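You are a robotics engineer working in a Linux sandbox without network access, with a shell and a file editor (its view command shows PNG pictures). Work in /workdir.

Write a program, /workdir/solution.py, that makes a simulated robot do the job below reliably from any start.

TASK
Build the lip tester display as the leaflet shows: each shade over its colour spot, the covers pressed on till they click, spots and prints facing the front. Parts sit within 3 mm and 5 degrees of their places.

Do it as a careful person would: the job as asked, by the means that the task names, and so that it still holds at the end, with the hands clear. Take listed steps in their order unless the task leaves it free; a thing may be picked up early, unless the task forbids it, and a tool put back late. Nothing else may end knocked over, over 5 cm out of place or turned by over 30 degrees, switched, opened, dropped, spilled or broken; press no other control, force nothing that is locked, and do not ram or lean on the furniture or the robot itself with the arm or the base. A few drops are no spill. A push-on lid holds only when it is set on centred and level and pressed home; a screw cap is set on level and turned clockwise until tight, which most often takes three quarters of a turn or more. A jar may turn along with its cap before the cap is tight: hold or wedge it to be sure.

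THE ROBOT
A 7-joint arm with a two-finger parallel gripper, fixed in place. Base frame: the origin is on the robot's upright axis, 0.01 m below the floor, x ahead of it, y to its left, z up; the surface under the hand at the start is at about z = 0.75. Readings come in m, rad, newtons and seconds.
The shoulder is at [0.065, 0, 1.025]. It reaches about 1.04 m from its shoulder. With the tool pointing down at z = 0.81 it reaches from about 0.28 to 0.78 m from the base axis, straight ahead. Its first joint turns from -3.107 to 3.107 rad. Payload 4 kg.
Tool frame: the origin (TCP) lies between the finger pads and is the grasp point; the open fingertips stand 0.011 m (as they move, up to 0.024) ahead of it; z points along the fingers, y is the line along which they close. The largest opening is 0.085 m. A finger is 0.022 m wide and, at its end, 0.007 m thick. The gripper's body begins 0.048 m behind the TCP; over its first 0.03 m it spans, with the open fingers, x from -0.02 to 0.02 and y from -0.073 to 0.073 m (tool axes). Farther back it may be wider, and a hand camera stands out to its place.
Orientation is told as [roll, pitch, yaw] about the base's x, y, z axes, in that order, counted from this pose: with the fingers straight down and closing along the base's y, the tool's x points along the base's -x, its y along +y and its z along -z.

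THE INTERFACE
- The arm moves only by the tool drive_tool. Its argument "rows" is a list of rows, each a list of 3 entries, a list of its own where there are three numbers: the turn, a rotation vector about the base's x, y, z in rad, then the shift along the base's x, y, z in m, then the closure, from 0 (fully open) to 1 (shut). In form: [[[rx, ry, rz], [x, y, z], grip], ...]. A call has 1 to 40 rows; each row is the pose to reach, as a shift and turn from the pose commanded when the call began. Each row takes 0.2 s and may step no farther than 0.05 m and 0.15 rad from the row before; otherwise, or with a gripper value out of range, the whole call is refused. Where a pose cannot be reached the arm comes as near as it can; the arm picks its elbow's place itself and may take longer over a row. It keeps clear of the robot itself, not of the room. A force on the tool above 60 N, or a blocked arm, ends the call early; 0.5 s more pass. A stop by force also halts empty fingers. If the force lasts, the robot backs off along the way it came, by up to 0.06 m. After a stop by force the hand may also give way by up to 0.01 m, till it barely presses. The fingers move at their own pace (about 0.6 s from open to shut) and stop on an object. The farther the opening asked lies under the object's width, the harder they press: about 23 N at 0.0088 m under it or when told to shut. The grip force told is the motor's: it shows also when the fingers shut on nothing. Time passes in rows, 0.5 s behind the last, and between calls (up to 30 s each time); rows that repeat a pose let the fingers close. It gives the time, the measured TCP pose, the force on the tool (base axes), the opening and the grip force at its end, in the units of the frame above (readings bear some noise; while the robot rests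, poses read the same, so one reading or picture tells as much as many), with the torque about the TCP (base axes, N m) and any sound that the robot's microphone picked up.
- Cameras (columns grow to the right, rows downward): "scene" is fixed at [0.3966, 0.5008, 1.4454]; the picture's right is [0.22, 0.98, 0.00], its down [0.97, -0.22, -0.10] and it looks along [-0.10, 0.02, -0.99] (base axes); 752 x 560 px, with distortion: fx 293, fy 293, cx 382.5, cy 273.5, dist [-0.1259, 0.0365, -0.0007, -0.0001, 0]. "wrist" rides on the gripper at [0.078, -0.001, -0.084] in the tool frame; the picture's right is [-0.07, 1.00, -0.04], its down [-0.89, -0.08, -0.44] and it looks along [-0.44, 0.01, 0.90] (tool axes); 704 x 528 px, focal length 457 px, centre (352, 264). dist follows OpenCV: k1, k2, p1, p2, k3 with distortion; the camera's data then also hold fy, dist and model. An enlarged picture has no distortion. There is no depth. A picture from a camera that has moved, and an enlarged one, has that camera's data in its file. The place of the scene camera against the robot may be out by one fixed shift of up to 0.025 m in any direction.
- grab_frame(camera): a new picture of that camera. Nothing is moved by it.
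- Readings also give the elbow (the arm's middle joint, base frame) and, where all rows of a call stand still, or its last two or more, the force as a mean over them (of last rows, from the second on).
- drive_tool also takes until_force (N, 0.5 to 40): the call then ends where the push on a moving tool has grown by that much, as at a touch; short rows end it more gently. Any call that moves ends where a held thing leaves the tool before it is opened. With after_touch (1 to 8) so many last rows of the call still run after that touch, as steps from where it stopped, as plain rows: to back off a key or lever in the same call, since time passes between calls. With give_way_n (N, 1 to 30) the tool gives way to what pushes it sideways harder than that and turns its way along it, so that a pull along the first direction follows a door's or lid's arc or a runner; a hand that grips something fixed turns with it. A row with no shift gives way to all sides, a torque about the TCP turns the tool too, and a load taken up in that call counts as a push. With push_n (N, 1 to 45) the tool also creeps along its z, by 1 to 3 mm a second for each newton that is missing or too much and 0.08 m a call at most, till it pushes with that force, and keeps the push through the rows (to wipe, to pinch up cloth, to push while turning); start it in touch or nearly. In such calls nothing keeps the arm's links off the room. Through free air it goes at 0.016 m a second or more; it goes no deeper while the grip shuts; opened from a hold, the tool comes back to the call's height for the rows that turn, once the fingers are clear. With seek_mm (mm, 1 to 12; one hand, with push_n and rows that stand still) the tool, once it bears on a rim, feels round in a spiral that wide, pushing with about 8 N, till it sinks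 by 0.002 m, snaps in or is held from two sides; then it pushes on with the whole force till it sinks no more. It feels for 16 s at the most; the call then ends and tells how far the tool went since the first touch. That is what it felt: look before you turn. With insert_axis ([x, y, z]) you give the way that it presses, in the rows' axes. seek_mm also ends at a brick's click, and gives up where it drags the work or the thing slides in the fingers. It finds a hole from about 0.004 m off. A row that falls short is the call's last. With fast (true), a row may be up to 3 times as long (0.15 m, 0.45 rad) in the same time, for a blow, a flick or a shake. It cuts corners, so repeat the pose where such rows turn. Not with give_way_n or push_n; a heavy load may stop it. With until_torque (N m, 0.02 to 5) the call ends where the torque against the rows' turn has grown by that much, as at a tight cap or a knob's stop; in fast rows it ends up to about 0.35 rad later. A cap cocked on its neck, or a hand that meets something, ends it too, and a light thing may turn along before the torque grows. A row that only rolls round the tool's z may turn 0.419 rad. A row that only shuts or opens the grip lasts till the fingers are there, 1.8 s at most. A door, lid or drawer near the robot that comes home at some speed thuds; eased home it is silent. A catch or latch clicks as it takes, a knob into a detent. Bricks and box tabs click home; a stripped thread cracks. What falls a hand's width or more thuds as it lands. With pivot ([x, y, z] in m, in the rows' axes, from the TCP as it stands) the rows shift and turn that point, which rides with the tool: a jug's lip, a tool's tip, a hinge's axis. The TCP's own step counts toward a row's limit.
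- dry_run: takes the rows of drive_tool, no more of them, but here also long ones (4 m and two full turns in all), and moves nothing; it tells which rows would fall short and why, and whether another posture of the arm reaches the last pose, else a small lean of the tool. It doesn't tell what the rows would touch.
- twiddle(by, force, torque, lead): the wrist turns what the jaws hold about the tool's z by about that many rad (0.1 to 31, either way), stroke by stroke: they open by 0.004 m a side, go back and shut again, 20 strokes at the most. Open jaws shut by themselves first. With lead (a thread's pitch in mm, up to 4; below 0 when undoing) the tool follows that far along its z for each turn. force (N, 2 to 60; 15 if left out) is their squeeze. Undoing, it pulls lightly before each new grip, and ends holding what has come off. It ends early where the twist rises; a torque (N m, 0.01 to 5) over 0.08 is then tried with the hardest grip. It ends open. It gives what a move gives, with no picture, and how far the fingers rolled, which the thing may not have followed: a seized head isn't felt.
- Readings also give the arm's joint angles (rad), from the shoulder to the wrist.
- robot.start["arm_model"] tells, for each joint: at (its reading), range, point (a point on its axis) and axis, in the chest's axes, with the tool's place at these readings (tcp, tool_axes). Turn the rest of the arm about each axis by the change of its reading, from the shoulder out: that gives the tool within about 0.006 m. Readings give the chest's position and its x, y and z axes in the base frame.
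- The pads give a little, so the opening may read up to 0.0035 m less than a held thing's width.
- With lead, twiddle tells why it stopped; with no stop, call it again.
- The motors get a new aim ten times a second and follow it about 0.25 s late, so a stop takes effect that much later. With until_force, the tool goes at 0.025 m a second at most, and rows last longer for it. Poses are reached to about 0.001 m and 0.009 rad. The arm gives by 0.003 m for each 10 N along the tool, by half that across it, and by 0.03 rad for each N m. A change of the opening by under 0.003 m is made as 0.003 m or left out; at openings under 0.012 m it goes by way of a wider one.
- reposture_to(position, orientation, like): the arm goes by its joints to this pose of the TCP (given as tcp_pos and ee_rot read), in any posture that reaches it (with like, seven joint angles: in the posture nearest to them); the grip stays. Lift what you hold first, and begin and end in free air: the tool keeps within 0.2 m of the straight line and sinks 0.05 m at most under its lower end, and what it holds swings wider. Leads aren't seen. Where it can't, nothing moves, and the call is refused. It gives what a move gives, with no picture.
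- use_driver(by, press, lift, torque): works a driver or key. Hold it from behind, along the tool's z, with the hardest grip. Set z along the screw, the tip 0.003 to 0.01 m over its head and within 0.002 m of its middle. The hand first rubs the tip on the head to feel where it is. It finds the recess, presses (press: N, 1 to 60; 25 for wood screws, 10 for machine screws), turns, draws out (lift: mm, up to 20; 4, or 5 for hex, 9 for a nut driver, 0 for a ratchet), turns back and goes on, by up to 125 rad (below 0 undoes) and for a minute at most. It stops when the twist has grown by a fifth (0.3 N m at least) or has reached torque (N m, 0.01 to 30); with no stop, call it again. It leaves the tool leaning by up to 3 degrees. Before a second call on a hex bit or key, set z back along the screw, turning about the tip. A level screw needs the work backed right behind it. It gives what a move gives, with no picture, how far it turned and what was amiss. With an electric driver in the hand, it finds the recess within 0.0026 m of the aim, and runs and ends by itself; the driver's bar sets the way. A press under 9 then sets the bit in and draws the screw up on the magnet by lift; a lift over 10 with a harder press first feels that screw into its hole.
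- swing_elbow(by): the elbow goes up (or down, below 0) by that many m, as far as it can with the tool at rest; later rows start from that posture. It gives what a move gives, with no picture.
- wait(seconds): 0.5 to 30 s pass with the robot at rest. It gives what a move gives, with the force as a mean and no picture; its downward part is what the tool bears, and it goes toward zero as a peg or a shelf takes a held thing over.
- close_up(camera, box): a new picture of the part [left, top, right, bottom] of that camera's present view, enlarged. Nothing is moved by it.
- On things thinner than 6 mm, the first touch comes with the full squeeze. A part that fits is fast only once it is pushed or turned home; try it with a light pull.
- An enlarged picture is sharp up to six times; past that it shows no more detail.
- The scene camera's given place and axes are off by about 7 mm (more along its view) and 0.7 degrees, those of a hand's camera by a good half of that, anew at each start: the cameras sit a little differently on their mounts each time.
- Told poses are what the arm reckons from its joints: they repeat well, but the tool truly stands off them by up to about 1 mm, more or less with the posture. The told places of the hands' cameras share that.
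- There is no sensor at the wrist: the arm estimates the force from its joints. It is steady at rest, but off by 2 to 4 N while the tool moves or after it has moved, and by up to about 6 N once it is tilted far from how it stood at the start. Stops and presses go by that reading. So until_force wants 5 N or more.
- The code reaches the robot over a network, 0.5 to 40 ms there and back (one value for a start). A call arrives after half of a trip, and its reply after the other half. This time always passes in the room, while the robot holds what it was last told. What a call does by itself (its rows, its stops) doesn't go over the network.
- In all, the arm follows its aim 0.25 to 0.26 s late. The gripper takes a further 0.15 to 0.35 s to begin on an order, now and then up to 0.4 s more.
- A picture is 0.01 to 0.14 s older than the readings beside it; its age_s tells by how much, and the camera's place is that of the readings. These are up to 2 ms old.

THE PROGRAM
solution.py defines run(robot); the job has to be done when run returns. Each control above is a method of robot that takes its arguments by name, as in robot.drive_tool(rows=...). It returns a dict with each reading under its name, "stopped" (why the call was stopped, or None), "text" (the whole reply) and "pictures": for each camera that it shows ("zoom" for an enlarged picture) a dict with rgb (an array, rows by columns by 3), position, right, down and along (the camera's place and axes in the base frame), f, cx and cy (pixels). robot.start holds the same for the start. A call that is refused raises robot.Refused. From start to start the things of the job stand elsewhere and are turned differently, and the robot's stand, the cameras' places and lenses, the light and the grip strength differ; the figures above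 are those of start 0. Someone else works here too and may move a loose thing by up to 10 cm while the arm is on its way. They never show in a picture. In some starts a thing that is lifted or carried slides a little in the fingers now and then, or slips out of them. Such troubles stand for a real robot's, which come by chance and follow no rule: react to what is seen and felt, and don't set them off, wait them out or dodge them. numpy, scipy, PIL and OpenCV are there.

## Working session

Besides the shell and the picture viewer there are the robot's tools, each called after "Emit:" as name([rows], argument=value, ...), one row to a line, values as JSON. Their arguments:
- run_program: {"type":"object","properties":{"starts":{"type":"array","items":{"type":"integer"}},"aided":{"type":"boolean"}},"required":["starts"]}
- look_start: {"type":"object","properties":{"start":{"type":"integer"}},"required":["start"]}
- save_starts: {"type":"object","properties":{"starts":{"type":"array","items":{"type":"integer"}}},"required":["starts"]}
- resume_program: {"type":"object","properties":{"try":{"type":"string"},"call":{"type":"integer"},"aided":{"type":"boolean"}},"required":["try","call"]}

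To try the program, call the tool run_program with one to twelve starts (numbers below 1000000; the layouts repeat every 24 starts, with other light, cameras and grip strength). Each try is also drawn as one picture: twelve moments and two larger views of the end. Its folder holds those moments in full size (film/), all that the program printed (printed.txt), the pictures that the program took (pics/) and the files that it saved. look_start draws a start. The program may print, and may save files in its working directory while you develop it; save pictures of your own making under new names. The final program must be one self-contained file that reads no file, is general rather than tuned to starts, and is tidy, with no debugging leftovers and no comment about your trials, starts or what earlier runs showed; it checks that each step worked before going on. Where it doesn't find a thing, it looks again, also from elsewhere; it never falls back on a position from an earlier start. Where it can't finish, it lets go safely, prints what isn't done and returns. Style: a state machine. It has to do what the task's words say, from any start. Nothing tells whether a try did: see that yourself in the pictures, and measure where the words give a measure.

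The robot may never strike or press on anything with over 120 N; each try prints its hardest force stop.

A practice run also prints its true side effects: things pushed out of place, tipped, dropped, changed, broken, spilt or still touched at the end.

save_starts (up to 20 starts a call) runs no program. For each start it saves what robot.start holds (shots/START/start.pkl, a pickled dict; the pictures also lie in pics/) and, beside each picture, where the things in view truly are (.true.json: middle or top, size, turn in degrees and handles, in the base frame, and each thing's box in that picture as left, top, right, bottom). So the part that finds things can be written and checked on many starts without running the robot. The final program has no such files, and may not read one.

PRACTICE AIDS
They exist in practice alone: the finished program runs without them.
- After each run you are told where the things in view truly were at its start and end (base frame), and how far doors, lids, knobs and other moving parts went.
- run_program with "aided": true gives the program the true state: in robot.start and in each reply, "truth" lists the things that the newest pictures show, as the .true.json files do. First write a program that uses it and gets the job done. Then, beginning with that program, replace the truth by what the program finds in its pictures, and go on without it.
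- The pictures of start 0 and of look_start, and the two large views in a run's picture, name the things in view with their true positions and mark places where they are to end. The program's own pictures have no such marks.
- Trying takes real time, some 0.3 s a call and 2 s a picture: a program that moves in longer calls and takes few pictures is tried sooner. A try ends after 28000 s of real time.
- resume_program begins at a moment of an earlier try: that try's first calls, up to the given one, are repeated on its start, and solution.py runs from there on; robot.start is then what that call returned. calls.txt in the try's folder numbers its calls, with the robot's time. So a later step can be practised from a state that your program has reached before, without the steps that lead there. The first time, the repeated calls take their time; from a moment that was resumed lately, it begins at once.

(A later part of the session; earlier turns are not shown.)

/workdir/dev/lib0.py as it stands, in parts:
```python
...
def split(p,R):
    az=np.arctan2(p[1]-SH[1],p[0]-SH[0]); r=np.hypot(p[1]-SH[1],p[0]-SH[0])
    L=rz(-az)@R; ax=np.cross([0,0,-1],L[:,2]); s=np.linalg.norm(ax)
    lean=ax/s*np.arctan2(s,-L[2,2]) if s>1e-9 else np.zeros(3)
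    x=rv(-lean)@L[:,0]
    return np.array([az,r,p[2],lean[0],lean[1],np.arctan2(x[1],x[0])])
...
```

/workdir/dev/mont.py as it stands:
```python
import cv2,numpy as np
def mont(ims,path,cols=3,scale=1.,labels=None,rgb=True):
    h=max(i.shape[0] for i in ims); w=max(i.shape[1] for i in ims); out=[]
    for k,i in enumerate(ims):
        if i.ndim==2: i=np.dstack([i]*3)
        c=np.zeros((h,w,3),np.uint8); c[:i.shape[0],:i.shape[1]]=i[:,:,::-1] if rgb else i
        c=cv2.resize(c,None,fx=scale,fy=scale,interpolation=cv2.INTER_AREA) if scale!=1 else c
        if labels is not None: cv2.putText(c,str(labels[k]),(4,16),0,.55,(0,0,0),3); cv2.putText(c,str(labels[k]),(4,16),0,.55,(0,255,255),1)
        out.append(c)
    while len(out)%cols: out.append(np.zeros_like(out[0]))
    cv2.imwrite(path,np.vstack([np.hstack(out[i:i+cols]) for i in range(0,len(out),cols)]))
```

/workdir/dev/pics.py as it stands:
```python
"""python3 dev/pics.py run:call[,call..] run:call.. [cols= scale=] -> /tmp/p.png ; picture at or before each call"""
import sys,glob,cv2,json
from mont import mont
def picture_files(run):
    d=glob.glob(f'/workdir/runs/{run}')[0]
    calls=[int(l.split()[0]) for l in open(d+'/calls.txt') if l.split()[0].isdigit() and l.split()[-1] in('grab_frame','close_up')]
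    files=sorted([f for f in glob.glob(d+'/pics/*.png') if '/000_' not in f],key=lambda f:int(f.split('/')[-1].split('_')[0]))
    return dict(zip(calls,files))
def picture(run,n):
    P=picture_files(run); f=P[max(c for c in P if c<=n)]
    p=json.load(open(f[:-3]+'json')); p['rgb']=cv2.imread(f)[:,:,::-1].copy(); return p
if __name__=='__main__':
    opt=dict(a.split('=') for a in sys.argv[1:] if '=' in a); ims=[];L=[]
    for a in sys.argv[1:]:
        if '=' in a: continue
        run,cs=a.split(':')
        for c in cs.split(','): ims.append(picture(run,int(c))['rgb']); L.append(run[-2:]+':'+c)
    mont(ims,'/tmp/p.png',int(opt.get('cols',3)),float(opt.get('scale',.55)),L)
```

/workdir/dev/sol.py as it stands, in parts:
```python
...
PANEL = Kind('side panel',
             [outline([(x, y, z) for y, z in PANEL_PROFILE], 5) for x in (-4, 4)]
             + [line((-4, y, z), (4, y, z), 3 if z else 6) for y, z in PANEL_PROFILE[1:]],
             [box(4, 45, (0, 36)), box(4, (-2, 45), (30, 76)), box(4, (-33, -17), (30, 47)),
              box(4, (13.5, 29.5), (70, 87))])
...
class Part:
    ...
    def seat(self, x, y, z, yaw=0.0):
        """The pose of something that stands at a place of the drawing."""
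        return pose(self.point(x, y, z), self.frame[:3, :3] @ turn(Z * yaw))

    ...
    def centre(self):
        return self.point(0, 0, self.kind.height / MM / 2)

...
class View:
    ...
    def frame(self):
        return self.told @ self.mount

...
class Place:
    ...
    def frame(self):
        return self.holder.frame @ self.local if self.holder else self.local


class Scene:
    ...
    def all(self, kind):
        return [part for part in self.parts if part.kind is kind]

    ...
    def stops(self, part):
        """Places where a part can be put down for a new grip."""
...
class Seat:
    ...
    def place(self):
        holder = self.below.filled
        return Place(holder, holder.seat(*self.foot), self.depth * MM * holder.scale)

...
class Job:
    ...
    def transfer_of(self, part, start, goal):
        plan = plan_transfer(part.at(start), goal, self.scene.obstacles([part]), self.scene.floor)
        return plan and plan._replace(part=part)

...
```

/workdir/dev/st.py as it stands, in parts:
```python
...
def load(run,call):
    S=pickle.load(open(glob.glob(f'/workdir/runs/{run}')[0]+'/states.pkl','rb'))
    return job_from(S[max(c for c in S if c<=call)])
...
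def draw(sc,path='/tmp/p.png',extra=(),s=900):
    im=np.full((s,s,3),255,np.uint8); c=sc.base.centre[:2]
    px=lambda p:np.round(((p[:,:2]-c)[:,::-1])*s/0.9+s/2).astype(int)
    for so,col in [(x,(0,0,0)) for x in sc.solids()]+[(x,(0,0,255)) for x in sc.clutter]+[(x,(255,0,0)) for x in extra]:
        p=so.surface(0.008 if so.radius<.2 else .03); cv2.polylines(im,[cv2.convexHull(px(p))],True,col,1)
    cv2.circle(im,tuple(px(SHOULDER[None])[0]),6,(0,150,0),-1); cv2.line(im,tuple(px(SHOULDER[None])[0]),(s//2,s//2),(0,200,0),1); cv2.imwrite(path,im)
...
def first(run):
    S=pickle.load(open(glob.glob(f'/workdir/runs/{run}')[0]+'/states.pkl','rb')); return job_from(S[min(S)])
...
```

```bash
cd /workdir/dev && export OMP_NUM_THREADS=1 && cat > t35.py <<'EOF'
from st import *
from mont import mont
j=load('032_start72',157); sc=j.scene; draw(sc,'/tmp/a.png',s=700)
for c in sc.clutter: print(c.round,c.centre,c.half,c.frame[:3,2])
p=[p for p in sc.all(PANEL) if p.holder is sc.rack][0]; seat=[s for s in j.steps[0] if not s.part][0]
for cl in ([],sc.clutter[:1],sc.clutter[1:2]):
    keep=sc.clutter; sc.clutter=cl; t=j.transfer_of(p,p.frame,seat.place.frame); print(t and t.cost); sc.clutter=keep
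print([x.frame[:3,3] for x in sc.stops(p)])
a=cv2.imread('/tmp/a.png'); b=cv2.imread(sorted(glob.glob('/workdir/runs/032_start72/film/*'))[-1]); b=cv2.resize(b,None,fx=700/b.shape[0],fy=700/b.shape[0]); cv2.imwrite('/tmp/p.png',np.hstack([a,b]))
EOF
python3 t35.py
```

```text
False [0.385 0.297 0.949] [0.055 0.215 0.031] [0.566 0.814 0.132]
False [0.753 0.576 0.913] [0.241 0.215 0.031] [-0.699 -0.513  0.499]
True [0.063 0.698 0.762] [0.028 0.028 0.011] [0. 0. 1.]
True [0.222 0.78  0.76 ] [0.028 0.028 0.01 ] [0. 0. 1.]
1.0320286508828282
None
1.0320286508828282
[array([0.552, 0.344, 0.759]), array([0.552, 0.344, 0.759]), array([0.37 , 0.634, 0.755]), array([0.37 , 0.634, 0.755]), array([0.403, 0.657, 0.755]), array([0.403, 0.657, 0.755])]
```

View /tmp/p.png

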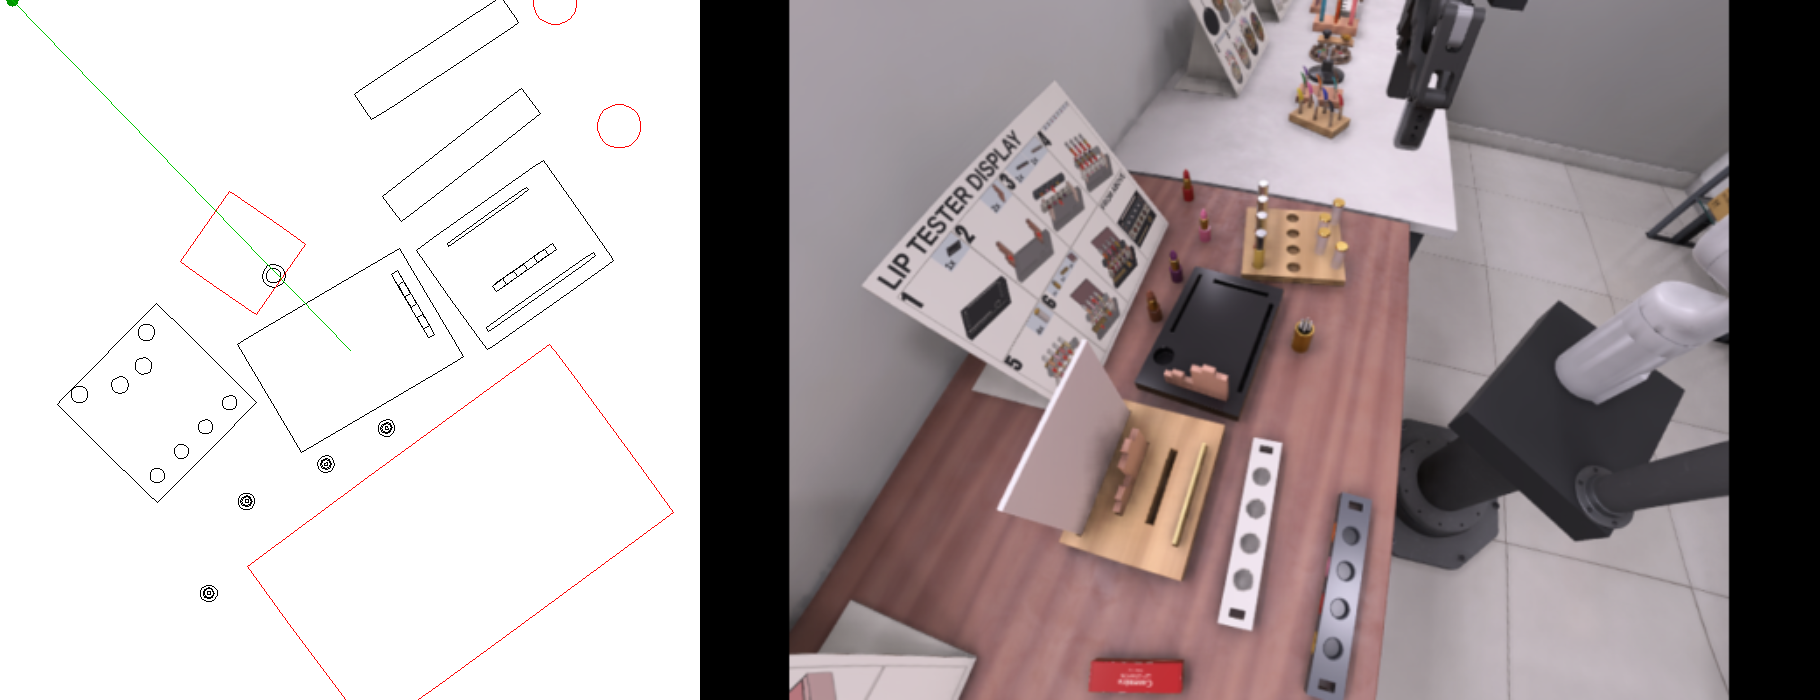

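```bash
cd /workdir/dev && export OMP_NUM_THREADS=1 && cat > t35.py <<'EOF'
from st import *
for d in sorted(glob.glob('/workdir/runs/0[23][12789]*')):
    try: j=first(d.split('/')[-1])
    except Exception as e: continue
    sc=j.scene; n=int(d.split('start')[-1])
    print(d.split('/')[-1],'L%d'%(n%24),[(c.centre[:2].round(2).tolist(),round(c.half[0],2),c.frame[2,2].round(2)) for c in sc.clutter if not c.round],sum(c.round for c in sc.clutter))
EOF
python3 t35.py | sed 's/np.float64//g'; grep -E '^ *(12[3-7][0-9]) ' ../runs/032_start75/log.txt | cut -c1-230 | tail -22
```

```text
021_start0 L0 [([0.76, 0.57], (0.25), (0.5))] 2
021_start1 L1 [([0.7, 0.73], (0.17), (0.51))] 3
021_start2 L2 [] 1
021_start3 L3 [([0.87, 0.07], (0.24), (0.49))] 2
021_start4 L4 [] 2
021_start6 L6 [([0.93, 0.38], (0.13), (0.51))] 2
021_start7 L7 [] 2
027_start15 L15 [([0.72, 0.5], (0.23), (0.5))] 2
027_start19 L19 [([0.83, 0.61], (0.24), (0.5))] 1
027_start21 L21 [([0.44, 0.8], (0.14), (0.51))] 1
027_start7 L7 [] 2
027_start8 L8 [] 1
027_start9 L9 [([0.62, 0.74], (0.24), (0.51))] 2
028_start19 L19 [([0.83, 0.61], (0.24), (0.5))] 0
029_start59 L11 [([0.5, 0.71], (0.24), (0.5))] 2
029_start60 L12 [] 3
029_start61 L13 [([0.9, 0.38], (0.19), (0.5))] 2
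029_start62 L14 [([0.47, 0.76], (0.13), (0.52))] 1
029_start63 L15 [([0.72, 0.5], (0.22), (0.49))] 2
029_start64 L16 [([0.47, 0.76], (0.13), (0.5))] 1
029_start65 L17 [([0.45, 0.85], (0.1), (0.48))] 2
031_start53 L5 [([0.46, 0.9], (0.14), (0.47))] 1
031_start58 L10 [([0.68, 0.65], (0.15), (0.5))] 3
031_start66 L18 [([0.7, 0.6], (0.17), (0.52))] 1
031_start68 L20 [([0.89, 0.33], (0.1), (0.44))] 1
031_start70 L22 [([0.79, 0.46], (0.14), (0.5))] 2
031_start71 L23 [] 2
031_start87 L15 [([0.72, 0.5], (0.23), (0.49))] 1
032_start72 L0 [([0.38, 0.3], (0.06), (0.13)), ([0.75, 0.58], (0.24), (0.5))] 2
032_start73 L1 [([0.71, 0.72], (0.18), (0.51))] 1
032_start74 L2 [] 0
032_start75 L3 [([0.85, 0.17], (0.12), (0.47))] 1
032_start76 L4 [([0.55, 0.72], (0.17), (0.52))] 2
032_start78 L6 [([0.93, 0.37], (0.15), (0.5)), ([0.82, 0.1], (0.07), (0.29))] 1
032_start83 L11 [([0.42, 0.76], (0.14), (0.5))] 1
1266 2340   refit inspect price strip  2 0.60 d [ 1.3  1.9 -6.5] err[ 190.5 -143.6   -4.7] yaw 9.9 tilt 2
1267 2353    !! drive_tool stopped in row 18: the arm was blocked (hand on something outside); the commanded pose is now the measured one None  [-0.307, 1.148, -0.257, 0.675, -0.431, 0.806, 0.572]
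1268 2355    !! drive_tool stopped in row 6: the force on the tool passed its limit at 68 N (the readings are from after the stop); the commanded pose is now the measured one None  [-0.311, 1.164, -0.255, 0.641, -0.422, 0.834, 0.5
1270 2362    !! drive_tool stopped in row 18: the arm was blocked (hand on something outside); the commanded pose is now the measured one None  [-0.311, 1.154, -0.257, 0.668, -0.424, 0.806, 0.572]
1271 2365 TROUBLE review the arm does not get there -> recover tcp [ 510.1    0.2 1099.6] gap 85.3
1277 2374   look_over 3 [(' lipstick', [588, 16, 766], 102.0, 90), ('lip gloss', [605, 7, 838], -4.0, 90)]
1277 2374   refit follow display base  3 0.95 d [-0.1 -0.1 -0.2] err[-0.1 -0.2 -0.5] yaw 0.4 tilt 0
1277 2374   refit follow display base  3 0.96 d [-0.1 -0.1 -0.1] err[-0.1 -0.1 -0.7] yaw 0.4 tilt 0
1277 2374   refit follow display base  3 0.27 d [ 0.9 -2.2 -0. ] err[-11.2  -5.2  -0.5] yaw -5.1 tilt 0
1277 2374   refit follow display base  3 0.67 d [ 1.1 -0.9  0. ] err[  4.  -12.9  -0.5] yaw 0.4 tilt 0
1277 2374   refit follow panel rack  3 0.99 d [-0.1  0.1 -0.3] -
1277 2374   refit follow panel rack  3 0.99 d [-0.1  0.1  0. ] -
1277 2374   refit follow panel rack  3 0.64 d [-3.3 -0.4  0.1] -
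1277 2374   refit follow panel rack  3 0.66 d [-4.   0.6  0. ] -
1277 2374   refit review header card  3 0.92 d [ 0.4 -0.2  0.1] err[ 0.  -0.5 -0.7] yaw 0.3 tilt 0
1277 2374   refit review gloss bar  3 0.76 d [0.7 0.3 0. ] err[ 0.1 -0.3 -0.5] yaw 0.3 tilt 0
1277 2374   refit review lip gloss  3 0.67 d [ 0.2 -0.5  0. ] err[-0.5 -1.1  0.1] yaw - tilt 0
1277 2374   refit review lip gloss  3 0.54 d [ 0.9  0.2 -0. ] err[ 0.9 -0.5  0.1] yaw - tilt 0
1277 2374   refit review lip gloss  3 0.57 d [ 0.4  0.6 -0. ] err[-0.8  0.4  0.1] yaw - tilt 0
1277 2374   refit review cover  3 0.66 d [-0.2 -0.2  0.2] -
1277 2374   refit review cover  3 0.68 d [0.9 0.1 0.3] -
1277 2374   refit review lipstick lying 3 0.42 d [ 2.1 -6.   5.1] err[ 0.8 -6.8  4.4] yaw - tilt 90
```

```bash
cd /workdir/dev && python3 pics.py 032_start73:647,650 032_start75:1242,1246 032_start74:538,540 032_start78:505,507,509 cols=3 scale=0.6
```

```text
(no output)
```

View /tmp/p.png

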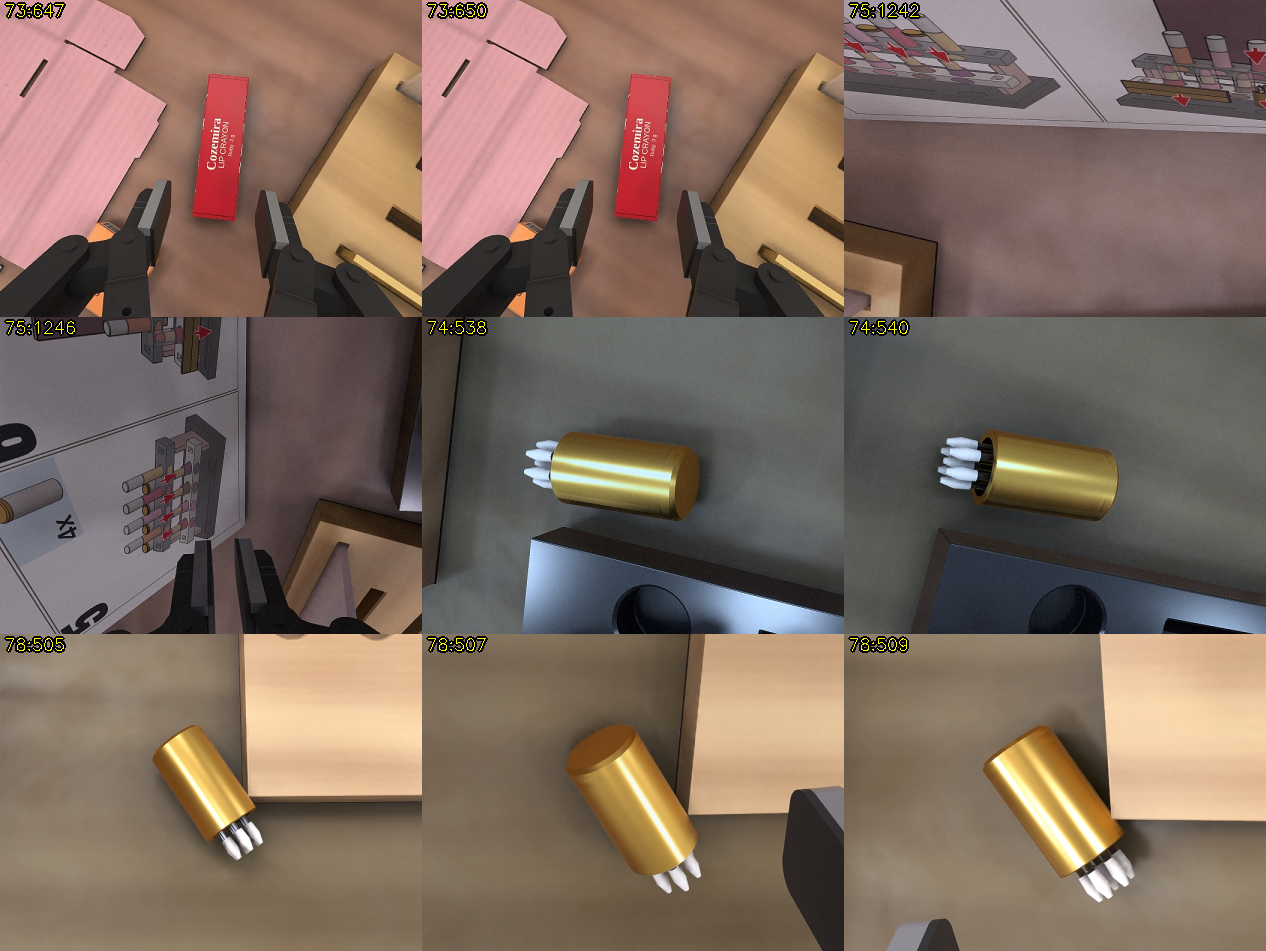

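```bash
cd /workdir/dev && grep -E '^ *(3[0-4][0-9]) ' ../runs/032_start83/log.txt | grep -v 'refit follow' | cut -c1-200 | head -30; python3 pics.py 032_start83:301,303,305,315 032_start75:365,367 032_start74:717,719 032_start73:903 cols=3 scale=0.6
```

```text
 305  545   look_over 3 [('lip gloss', [537, 483, 751], 102.0, 90), ('lip gloss', [481, 379, 789], 169.0, 30)]
 305  545   refit review lip gloss  3 0.73 d [-0.3 -0.1  0. ] err[ 0.1 -0.9 -0.5] yaw - tilt 0
 305  545   refit review lip gloss  3 0.76 d [-0.3  0.   0. ] err[ 0.4 -0.4 -0.7] yaw - tilt 0
 305  545   refit review lip gloss  3 0.14 d [ 2.9  0.7 -0. ] err[19.7  7.9  1.1] yaw - tilt 30
 309  551   refit inspect lip gloss  2 0.18 d [-2.5 -0.1  0. ] err[14.3  7.1  1.1] yaw - tilt 30
 309  551 NOTE forget lip gloss [497.8 386.2 790.1] 0.18
 309  551   refit review wand cup  3 0.88 d [ 0.3 -0.3  0. ] err[-0.3 -0.6 -0.4] yaw - tilt 0
 309  551   refit review lipstick  3 0.65 d [-0.   0.1  0.1] err[ 0.1 -0.6 -0.7] yaw - tilt 0
 309  551   refit review lipstick  3 0.65 d [0.2 0.9 0.1] err[ 0.4 -0.7 -0.7] yaw - tilt 0
 309  551   refit review lipstick  3 0.66 d [0.7 0.3 0.1] err[ 0.6 -0.4 -0.6] yaw - tilt 0
 309  551   refit review lipstick  3 0.62 d [0.6 0.3 0.1] err[ 0.6 -0.4 -0.6] yaw - tilt 0
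 309  551   refit review cover  3 0.72 d [ 0.7 -0.4  0. ] -
 309  551   refit review cover  3 0.78 d [ 0.6 -0.1 -0. ] -
 309  551   refit review cover  3 0.66 d [ 0.2 -0.5  0.1] -
 309  551   refit review cover lying 3 0.59 d [ 1.4 -2.3 -0.1] -
 309  551   refit review gloss bar  3 0.85 d [0.7 0.2 0.2] err[ 0.4 -0.5 -0.3] yaw 0.1 tilt 0
 315  567   refit inspect lip gloss lying 3 0.86 d [ 0.8  0.4 -0.6] err[ 0.3 -0.1 -0.5] yaw - tilt 90
 321  574   refit inspect lip gloss lying 3 0.83 d [  7.    3.  -17.6] err[ 0.6 -0.3  0.2] yaw - tilt 90
 327  580   refit inspect lip gloss lying 3 0.36 d [ 0.9 -3.5 -5.7] err[26.5 56.  25.1] yaw - tilt 90
 327  580   study lip gloss [537.3 482.9 750.5] [246.0, 138.5, 72.0] err[ 0.3 -0.1 -0.5] yaw - tilt 90
 349  609   refit review price strip  11 0.82 d [-0.1  0.1  0. ] err[ 0.1 -1.   0. ] yaw -0.1 tilt 0
 349  609   refit review header card  11 0.85 d [0.4 0.1 0. ] err[ 0.4 -0.5  0. ] yaw -0.1 tilt 0
 349  609   refit review lip gloss  11 0.66 d [ 0.1  0.4 -0. ] err[-0.1 -0.1 -0.5] yaw - tilt 0
 349  609   refit review lip gloss  11 0.66 d [-0.3  0.3  0.1] err[-0.2  0.2 -0.6] yaw - tilt 0
 349  609   refit review wand cup  11 0.89 d [-0.5  0.3  0. ] err[-1.2  0.1 -0.5] yaw - tilt 0
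 349  609   refit review lipstick  11 0.63 d [ 0.2 -0.5  0. ] err[ 0.3 -0.7 -0.7] yaw - tilt 0
 349  609   refit review lipstick  11 0.62 d [0.5 0.3 0.1] err[ 0.6 -0.8 -0.5] yaw - tilt 0
 349  609   refit review lipstick  11 0.55 d [ 0.7 -0.2  0.1] err[ 0.5 -0.4 -0.6] yaw - tilt 0
 349  609   refit review lipstick  11 0.56 d [ 0.5 -0.5  0.1] err[ 0.5 -0.8 -0.6] yaw - tilt 0
 349  609   refit review cover  11 0.70 d [ 0.2 -0.3 -0. ] -
```

View /tmp/p.png

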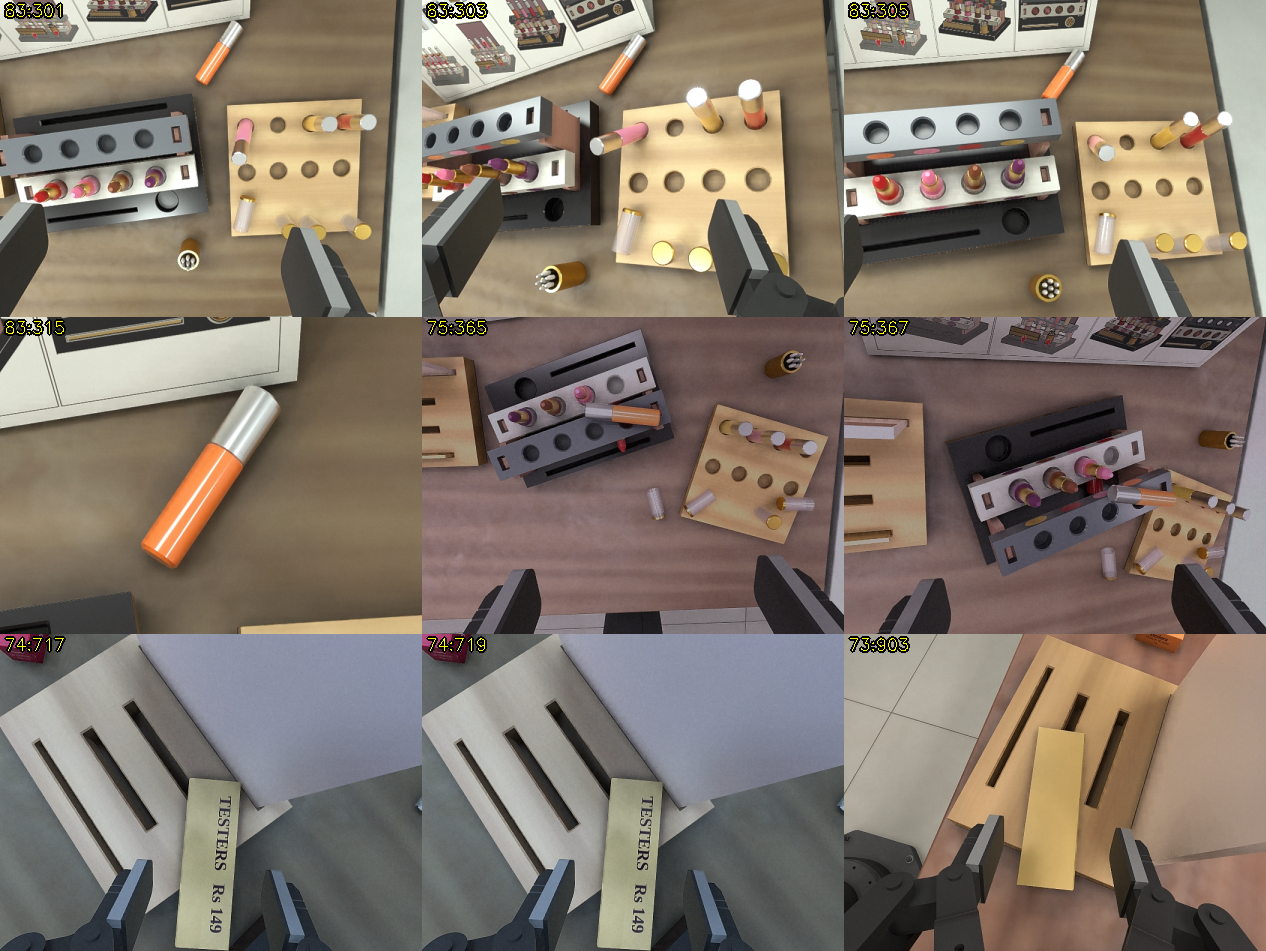

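```bash
cd /workdir/dev && export OMP_NUM_THREADS=1 && grep -E 'refit (align|check|follow) (display|lipstick bar|gloss bar|lipstick)|seek' ../runs/032_start76/log.txt | cut -c1-130 | sed -n '1,32p'; grep -n 'def board_through' -B3 -A3 ../src/40_scene.py | head; grep -c 'def stands' ../src/40_scene.py
```

```text
 157  255   refit follow display base  3 0.89 d [-0.1  0.1 -0. ] err[ 0.4 -0.6 -1.6] yaw -0.4 tilt 0
 157  255   refit follow display base  3 0.89 d [-0.1  0.1 -0. ] err[ 0.4 -0.6 -1.6] yaw -0.4 tilt 0
 157  255   refit follow display base  3 0.57 d [-1.8  0.3 -0.1] err[ 7.7  8.6 -1.7] yaw -0.4 tilt 0
 157  255   refit follow display base  3 0.34 d [ 1.5 -3.4 -0. ] err[-0.9  7.8 -1.6] yaw -5.9 tilt 0
 170  304   refit align display base  1 0.81 d [0.3 0.1 0.1] err[ 0.8 -0.5 -1.5] yaw -0.4 tilt 0
 185  329   refit align display base  1 0.87 d [-0.5  1.   0.1] err[-0.1  0.4 -1.5] yaw -0.3 tilt 0
 200  356   refit align display base  1 0.90 d [ 0.4  0.1 -0.1] err[ 0.8 -0.5 -1.6] yaw -0.3 tilt 0
 206  365   refit check lipstick bar  1 0.95 d [ 0.5 -0.5  0.2] err[ 0.3 -1.2 -1.7] yaw -0.3 tilt 0
 215  382   refit align display base  1 0.89 d [ 0.5 -0.1 -0. ] err[ 0.9 -0.7 -1.6] yaw -0.4 tilt 0
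 221  391   refit check gloss bar  1 0.92 d [ 0.2 -0.2  0. ] err[-0.3 -0.8 -2. ] yaw -0.1 tilt 0
 230  414   refit align lipstick bar  1 0.87 d [ 1.1 -0.1  0.1] err[ 0.9 -0.7 -1.7] yaw -0.2 tilt 0
 236  423   refit check lipstick  1 0.80 d [0.7 1.5 0. ] err[ 0.7 -0.6 -2.2] yaw - tilt 0
 245  438   refit align lipstick bar  1 0.85 d [0.9 0.5 0.2] err[ 0.7 -0.1 -1.6] yaw -0.1 tilt 0
 251  447   refit check lipstick  1 0.84 d [1.  0.8 0. ] err[ 0.9 -0.7 -2.2] yaw - tilt 0
 260  461   refit align lipstick bar  1 0.83 d [0.9 0.6 0.3] err[ 0.7 -1.  -1.6] yaw -0.2 tilt 0
 266  470   refit check lipstick  1 0.77 d [ 1.7 -0.6  0. ] err[ 0.5 -1.4 -2.2] yaw - tilt 0
 275  486   refit align lipstick bar  1 0.84 d [1.4 0.1 0.2] err[ 1.2 -0.6 -1.7] yaw -0.2 tilt 0
 279  493    seek [-0.2 -0.4 11.3]
 283  504   refit check lipstick  1 0.81 d [-0.7  1.6  0. ] err[ 1.  -0.6 -2.2] yaw - tilt 0
 292  518   refit align gloss bar  1 0.78 d [-0.4 -0.   0. ] err[ 0.1 -1.6 -2. ] yaw -0.5 tilt 0
 307  539   refit align gloss bar  1 0.92 d [-0.1  0.1  0.1] err[ 0.4 -0.5 -2. ] yaw 0.3 tilt 0
 322  560   refit align gloss bar  1 0.91 d [0.2 0.  0.1] err[ 0.8 -0.6 -2. ] yaw 0.4 tilt 0
 337  581   refit align gloss bar  1 0.84 d [ 0.4 -0.1  0.1] err[ 0.9 -0.7 -2. ] yaw -0.4 tilt 0
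 359  613   refit follow display base  3 0.79 d [ 0.1  0.3 -0.1] err[ 0.5 -0.3 -1.6] yaw -0.6 tilt 0
 359  613   refit follow display base  3 0.79 d [ 0.1  0.3 -0.1] err[ 0.5 -0.3 -1.6] yaw -0.6 tilt 0
 359  613   refit follow display base  3 0.35 d [ 0.2  2.5 -0. ] err[  3.6 -10.1  -1.6] yaw 6.2 tilt 0
 359  613   refit follow display base  3 0.13 d [-1.1  2.4 -0. ] err[ 116.4 -100.2   -1.6] yaw -3.2 tilt 0
 372  634   refit align lipstick  1 0.72 d [-1.   1.1  0. ] err[ 1.2 -0.8 -2.3] yaw - tilt 0
 397  672   refit align lipstick  1 0.74 d [-0.8  0.8 -0. ] err[ 0.2 -1.5 -2.3] yaw - tilt 0
 422  710   refit align lipstick  1 0.60 d [-3.3  2.6  0.2] err[-2.5  1.1 -2.1] yaw - tilt 0
 449  757   refit align lipstick  1 0.55 d [-4.5  4.1  0.3] err[-2.9  2.2 -2. ] yaw - tilt 0
 461  781   refit follow display base  3 0.79 d [-0.1 -0.2  0.1] err[ 0.4 -0.6 -1.5] yaw -0.6 tilt 0
167-    return np.unique(np.vstack(points).round(3), axis=0)
168-
169-
170:def board_through(points, floor):
171-    """The leaning board that most of the points lie on, or None."""
172-    triples = points[np.random.default_rng(0).integers(len(points), size=(300, 3))]
173-    normals = unit(np.cross(triples[:, 1] - triples[:, 0], triples[:, 2] - triples[:, 0]))
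1
```

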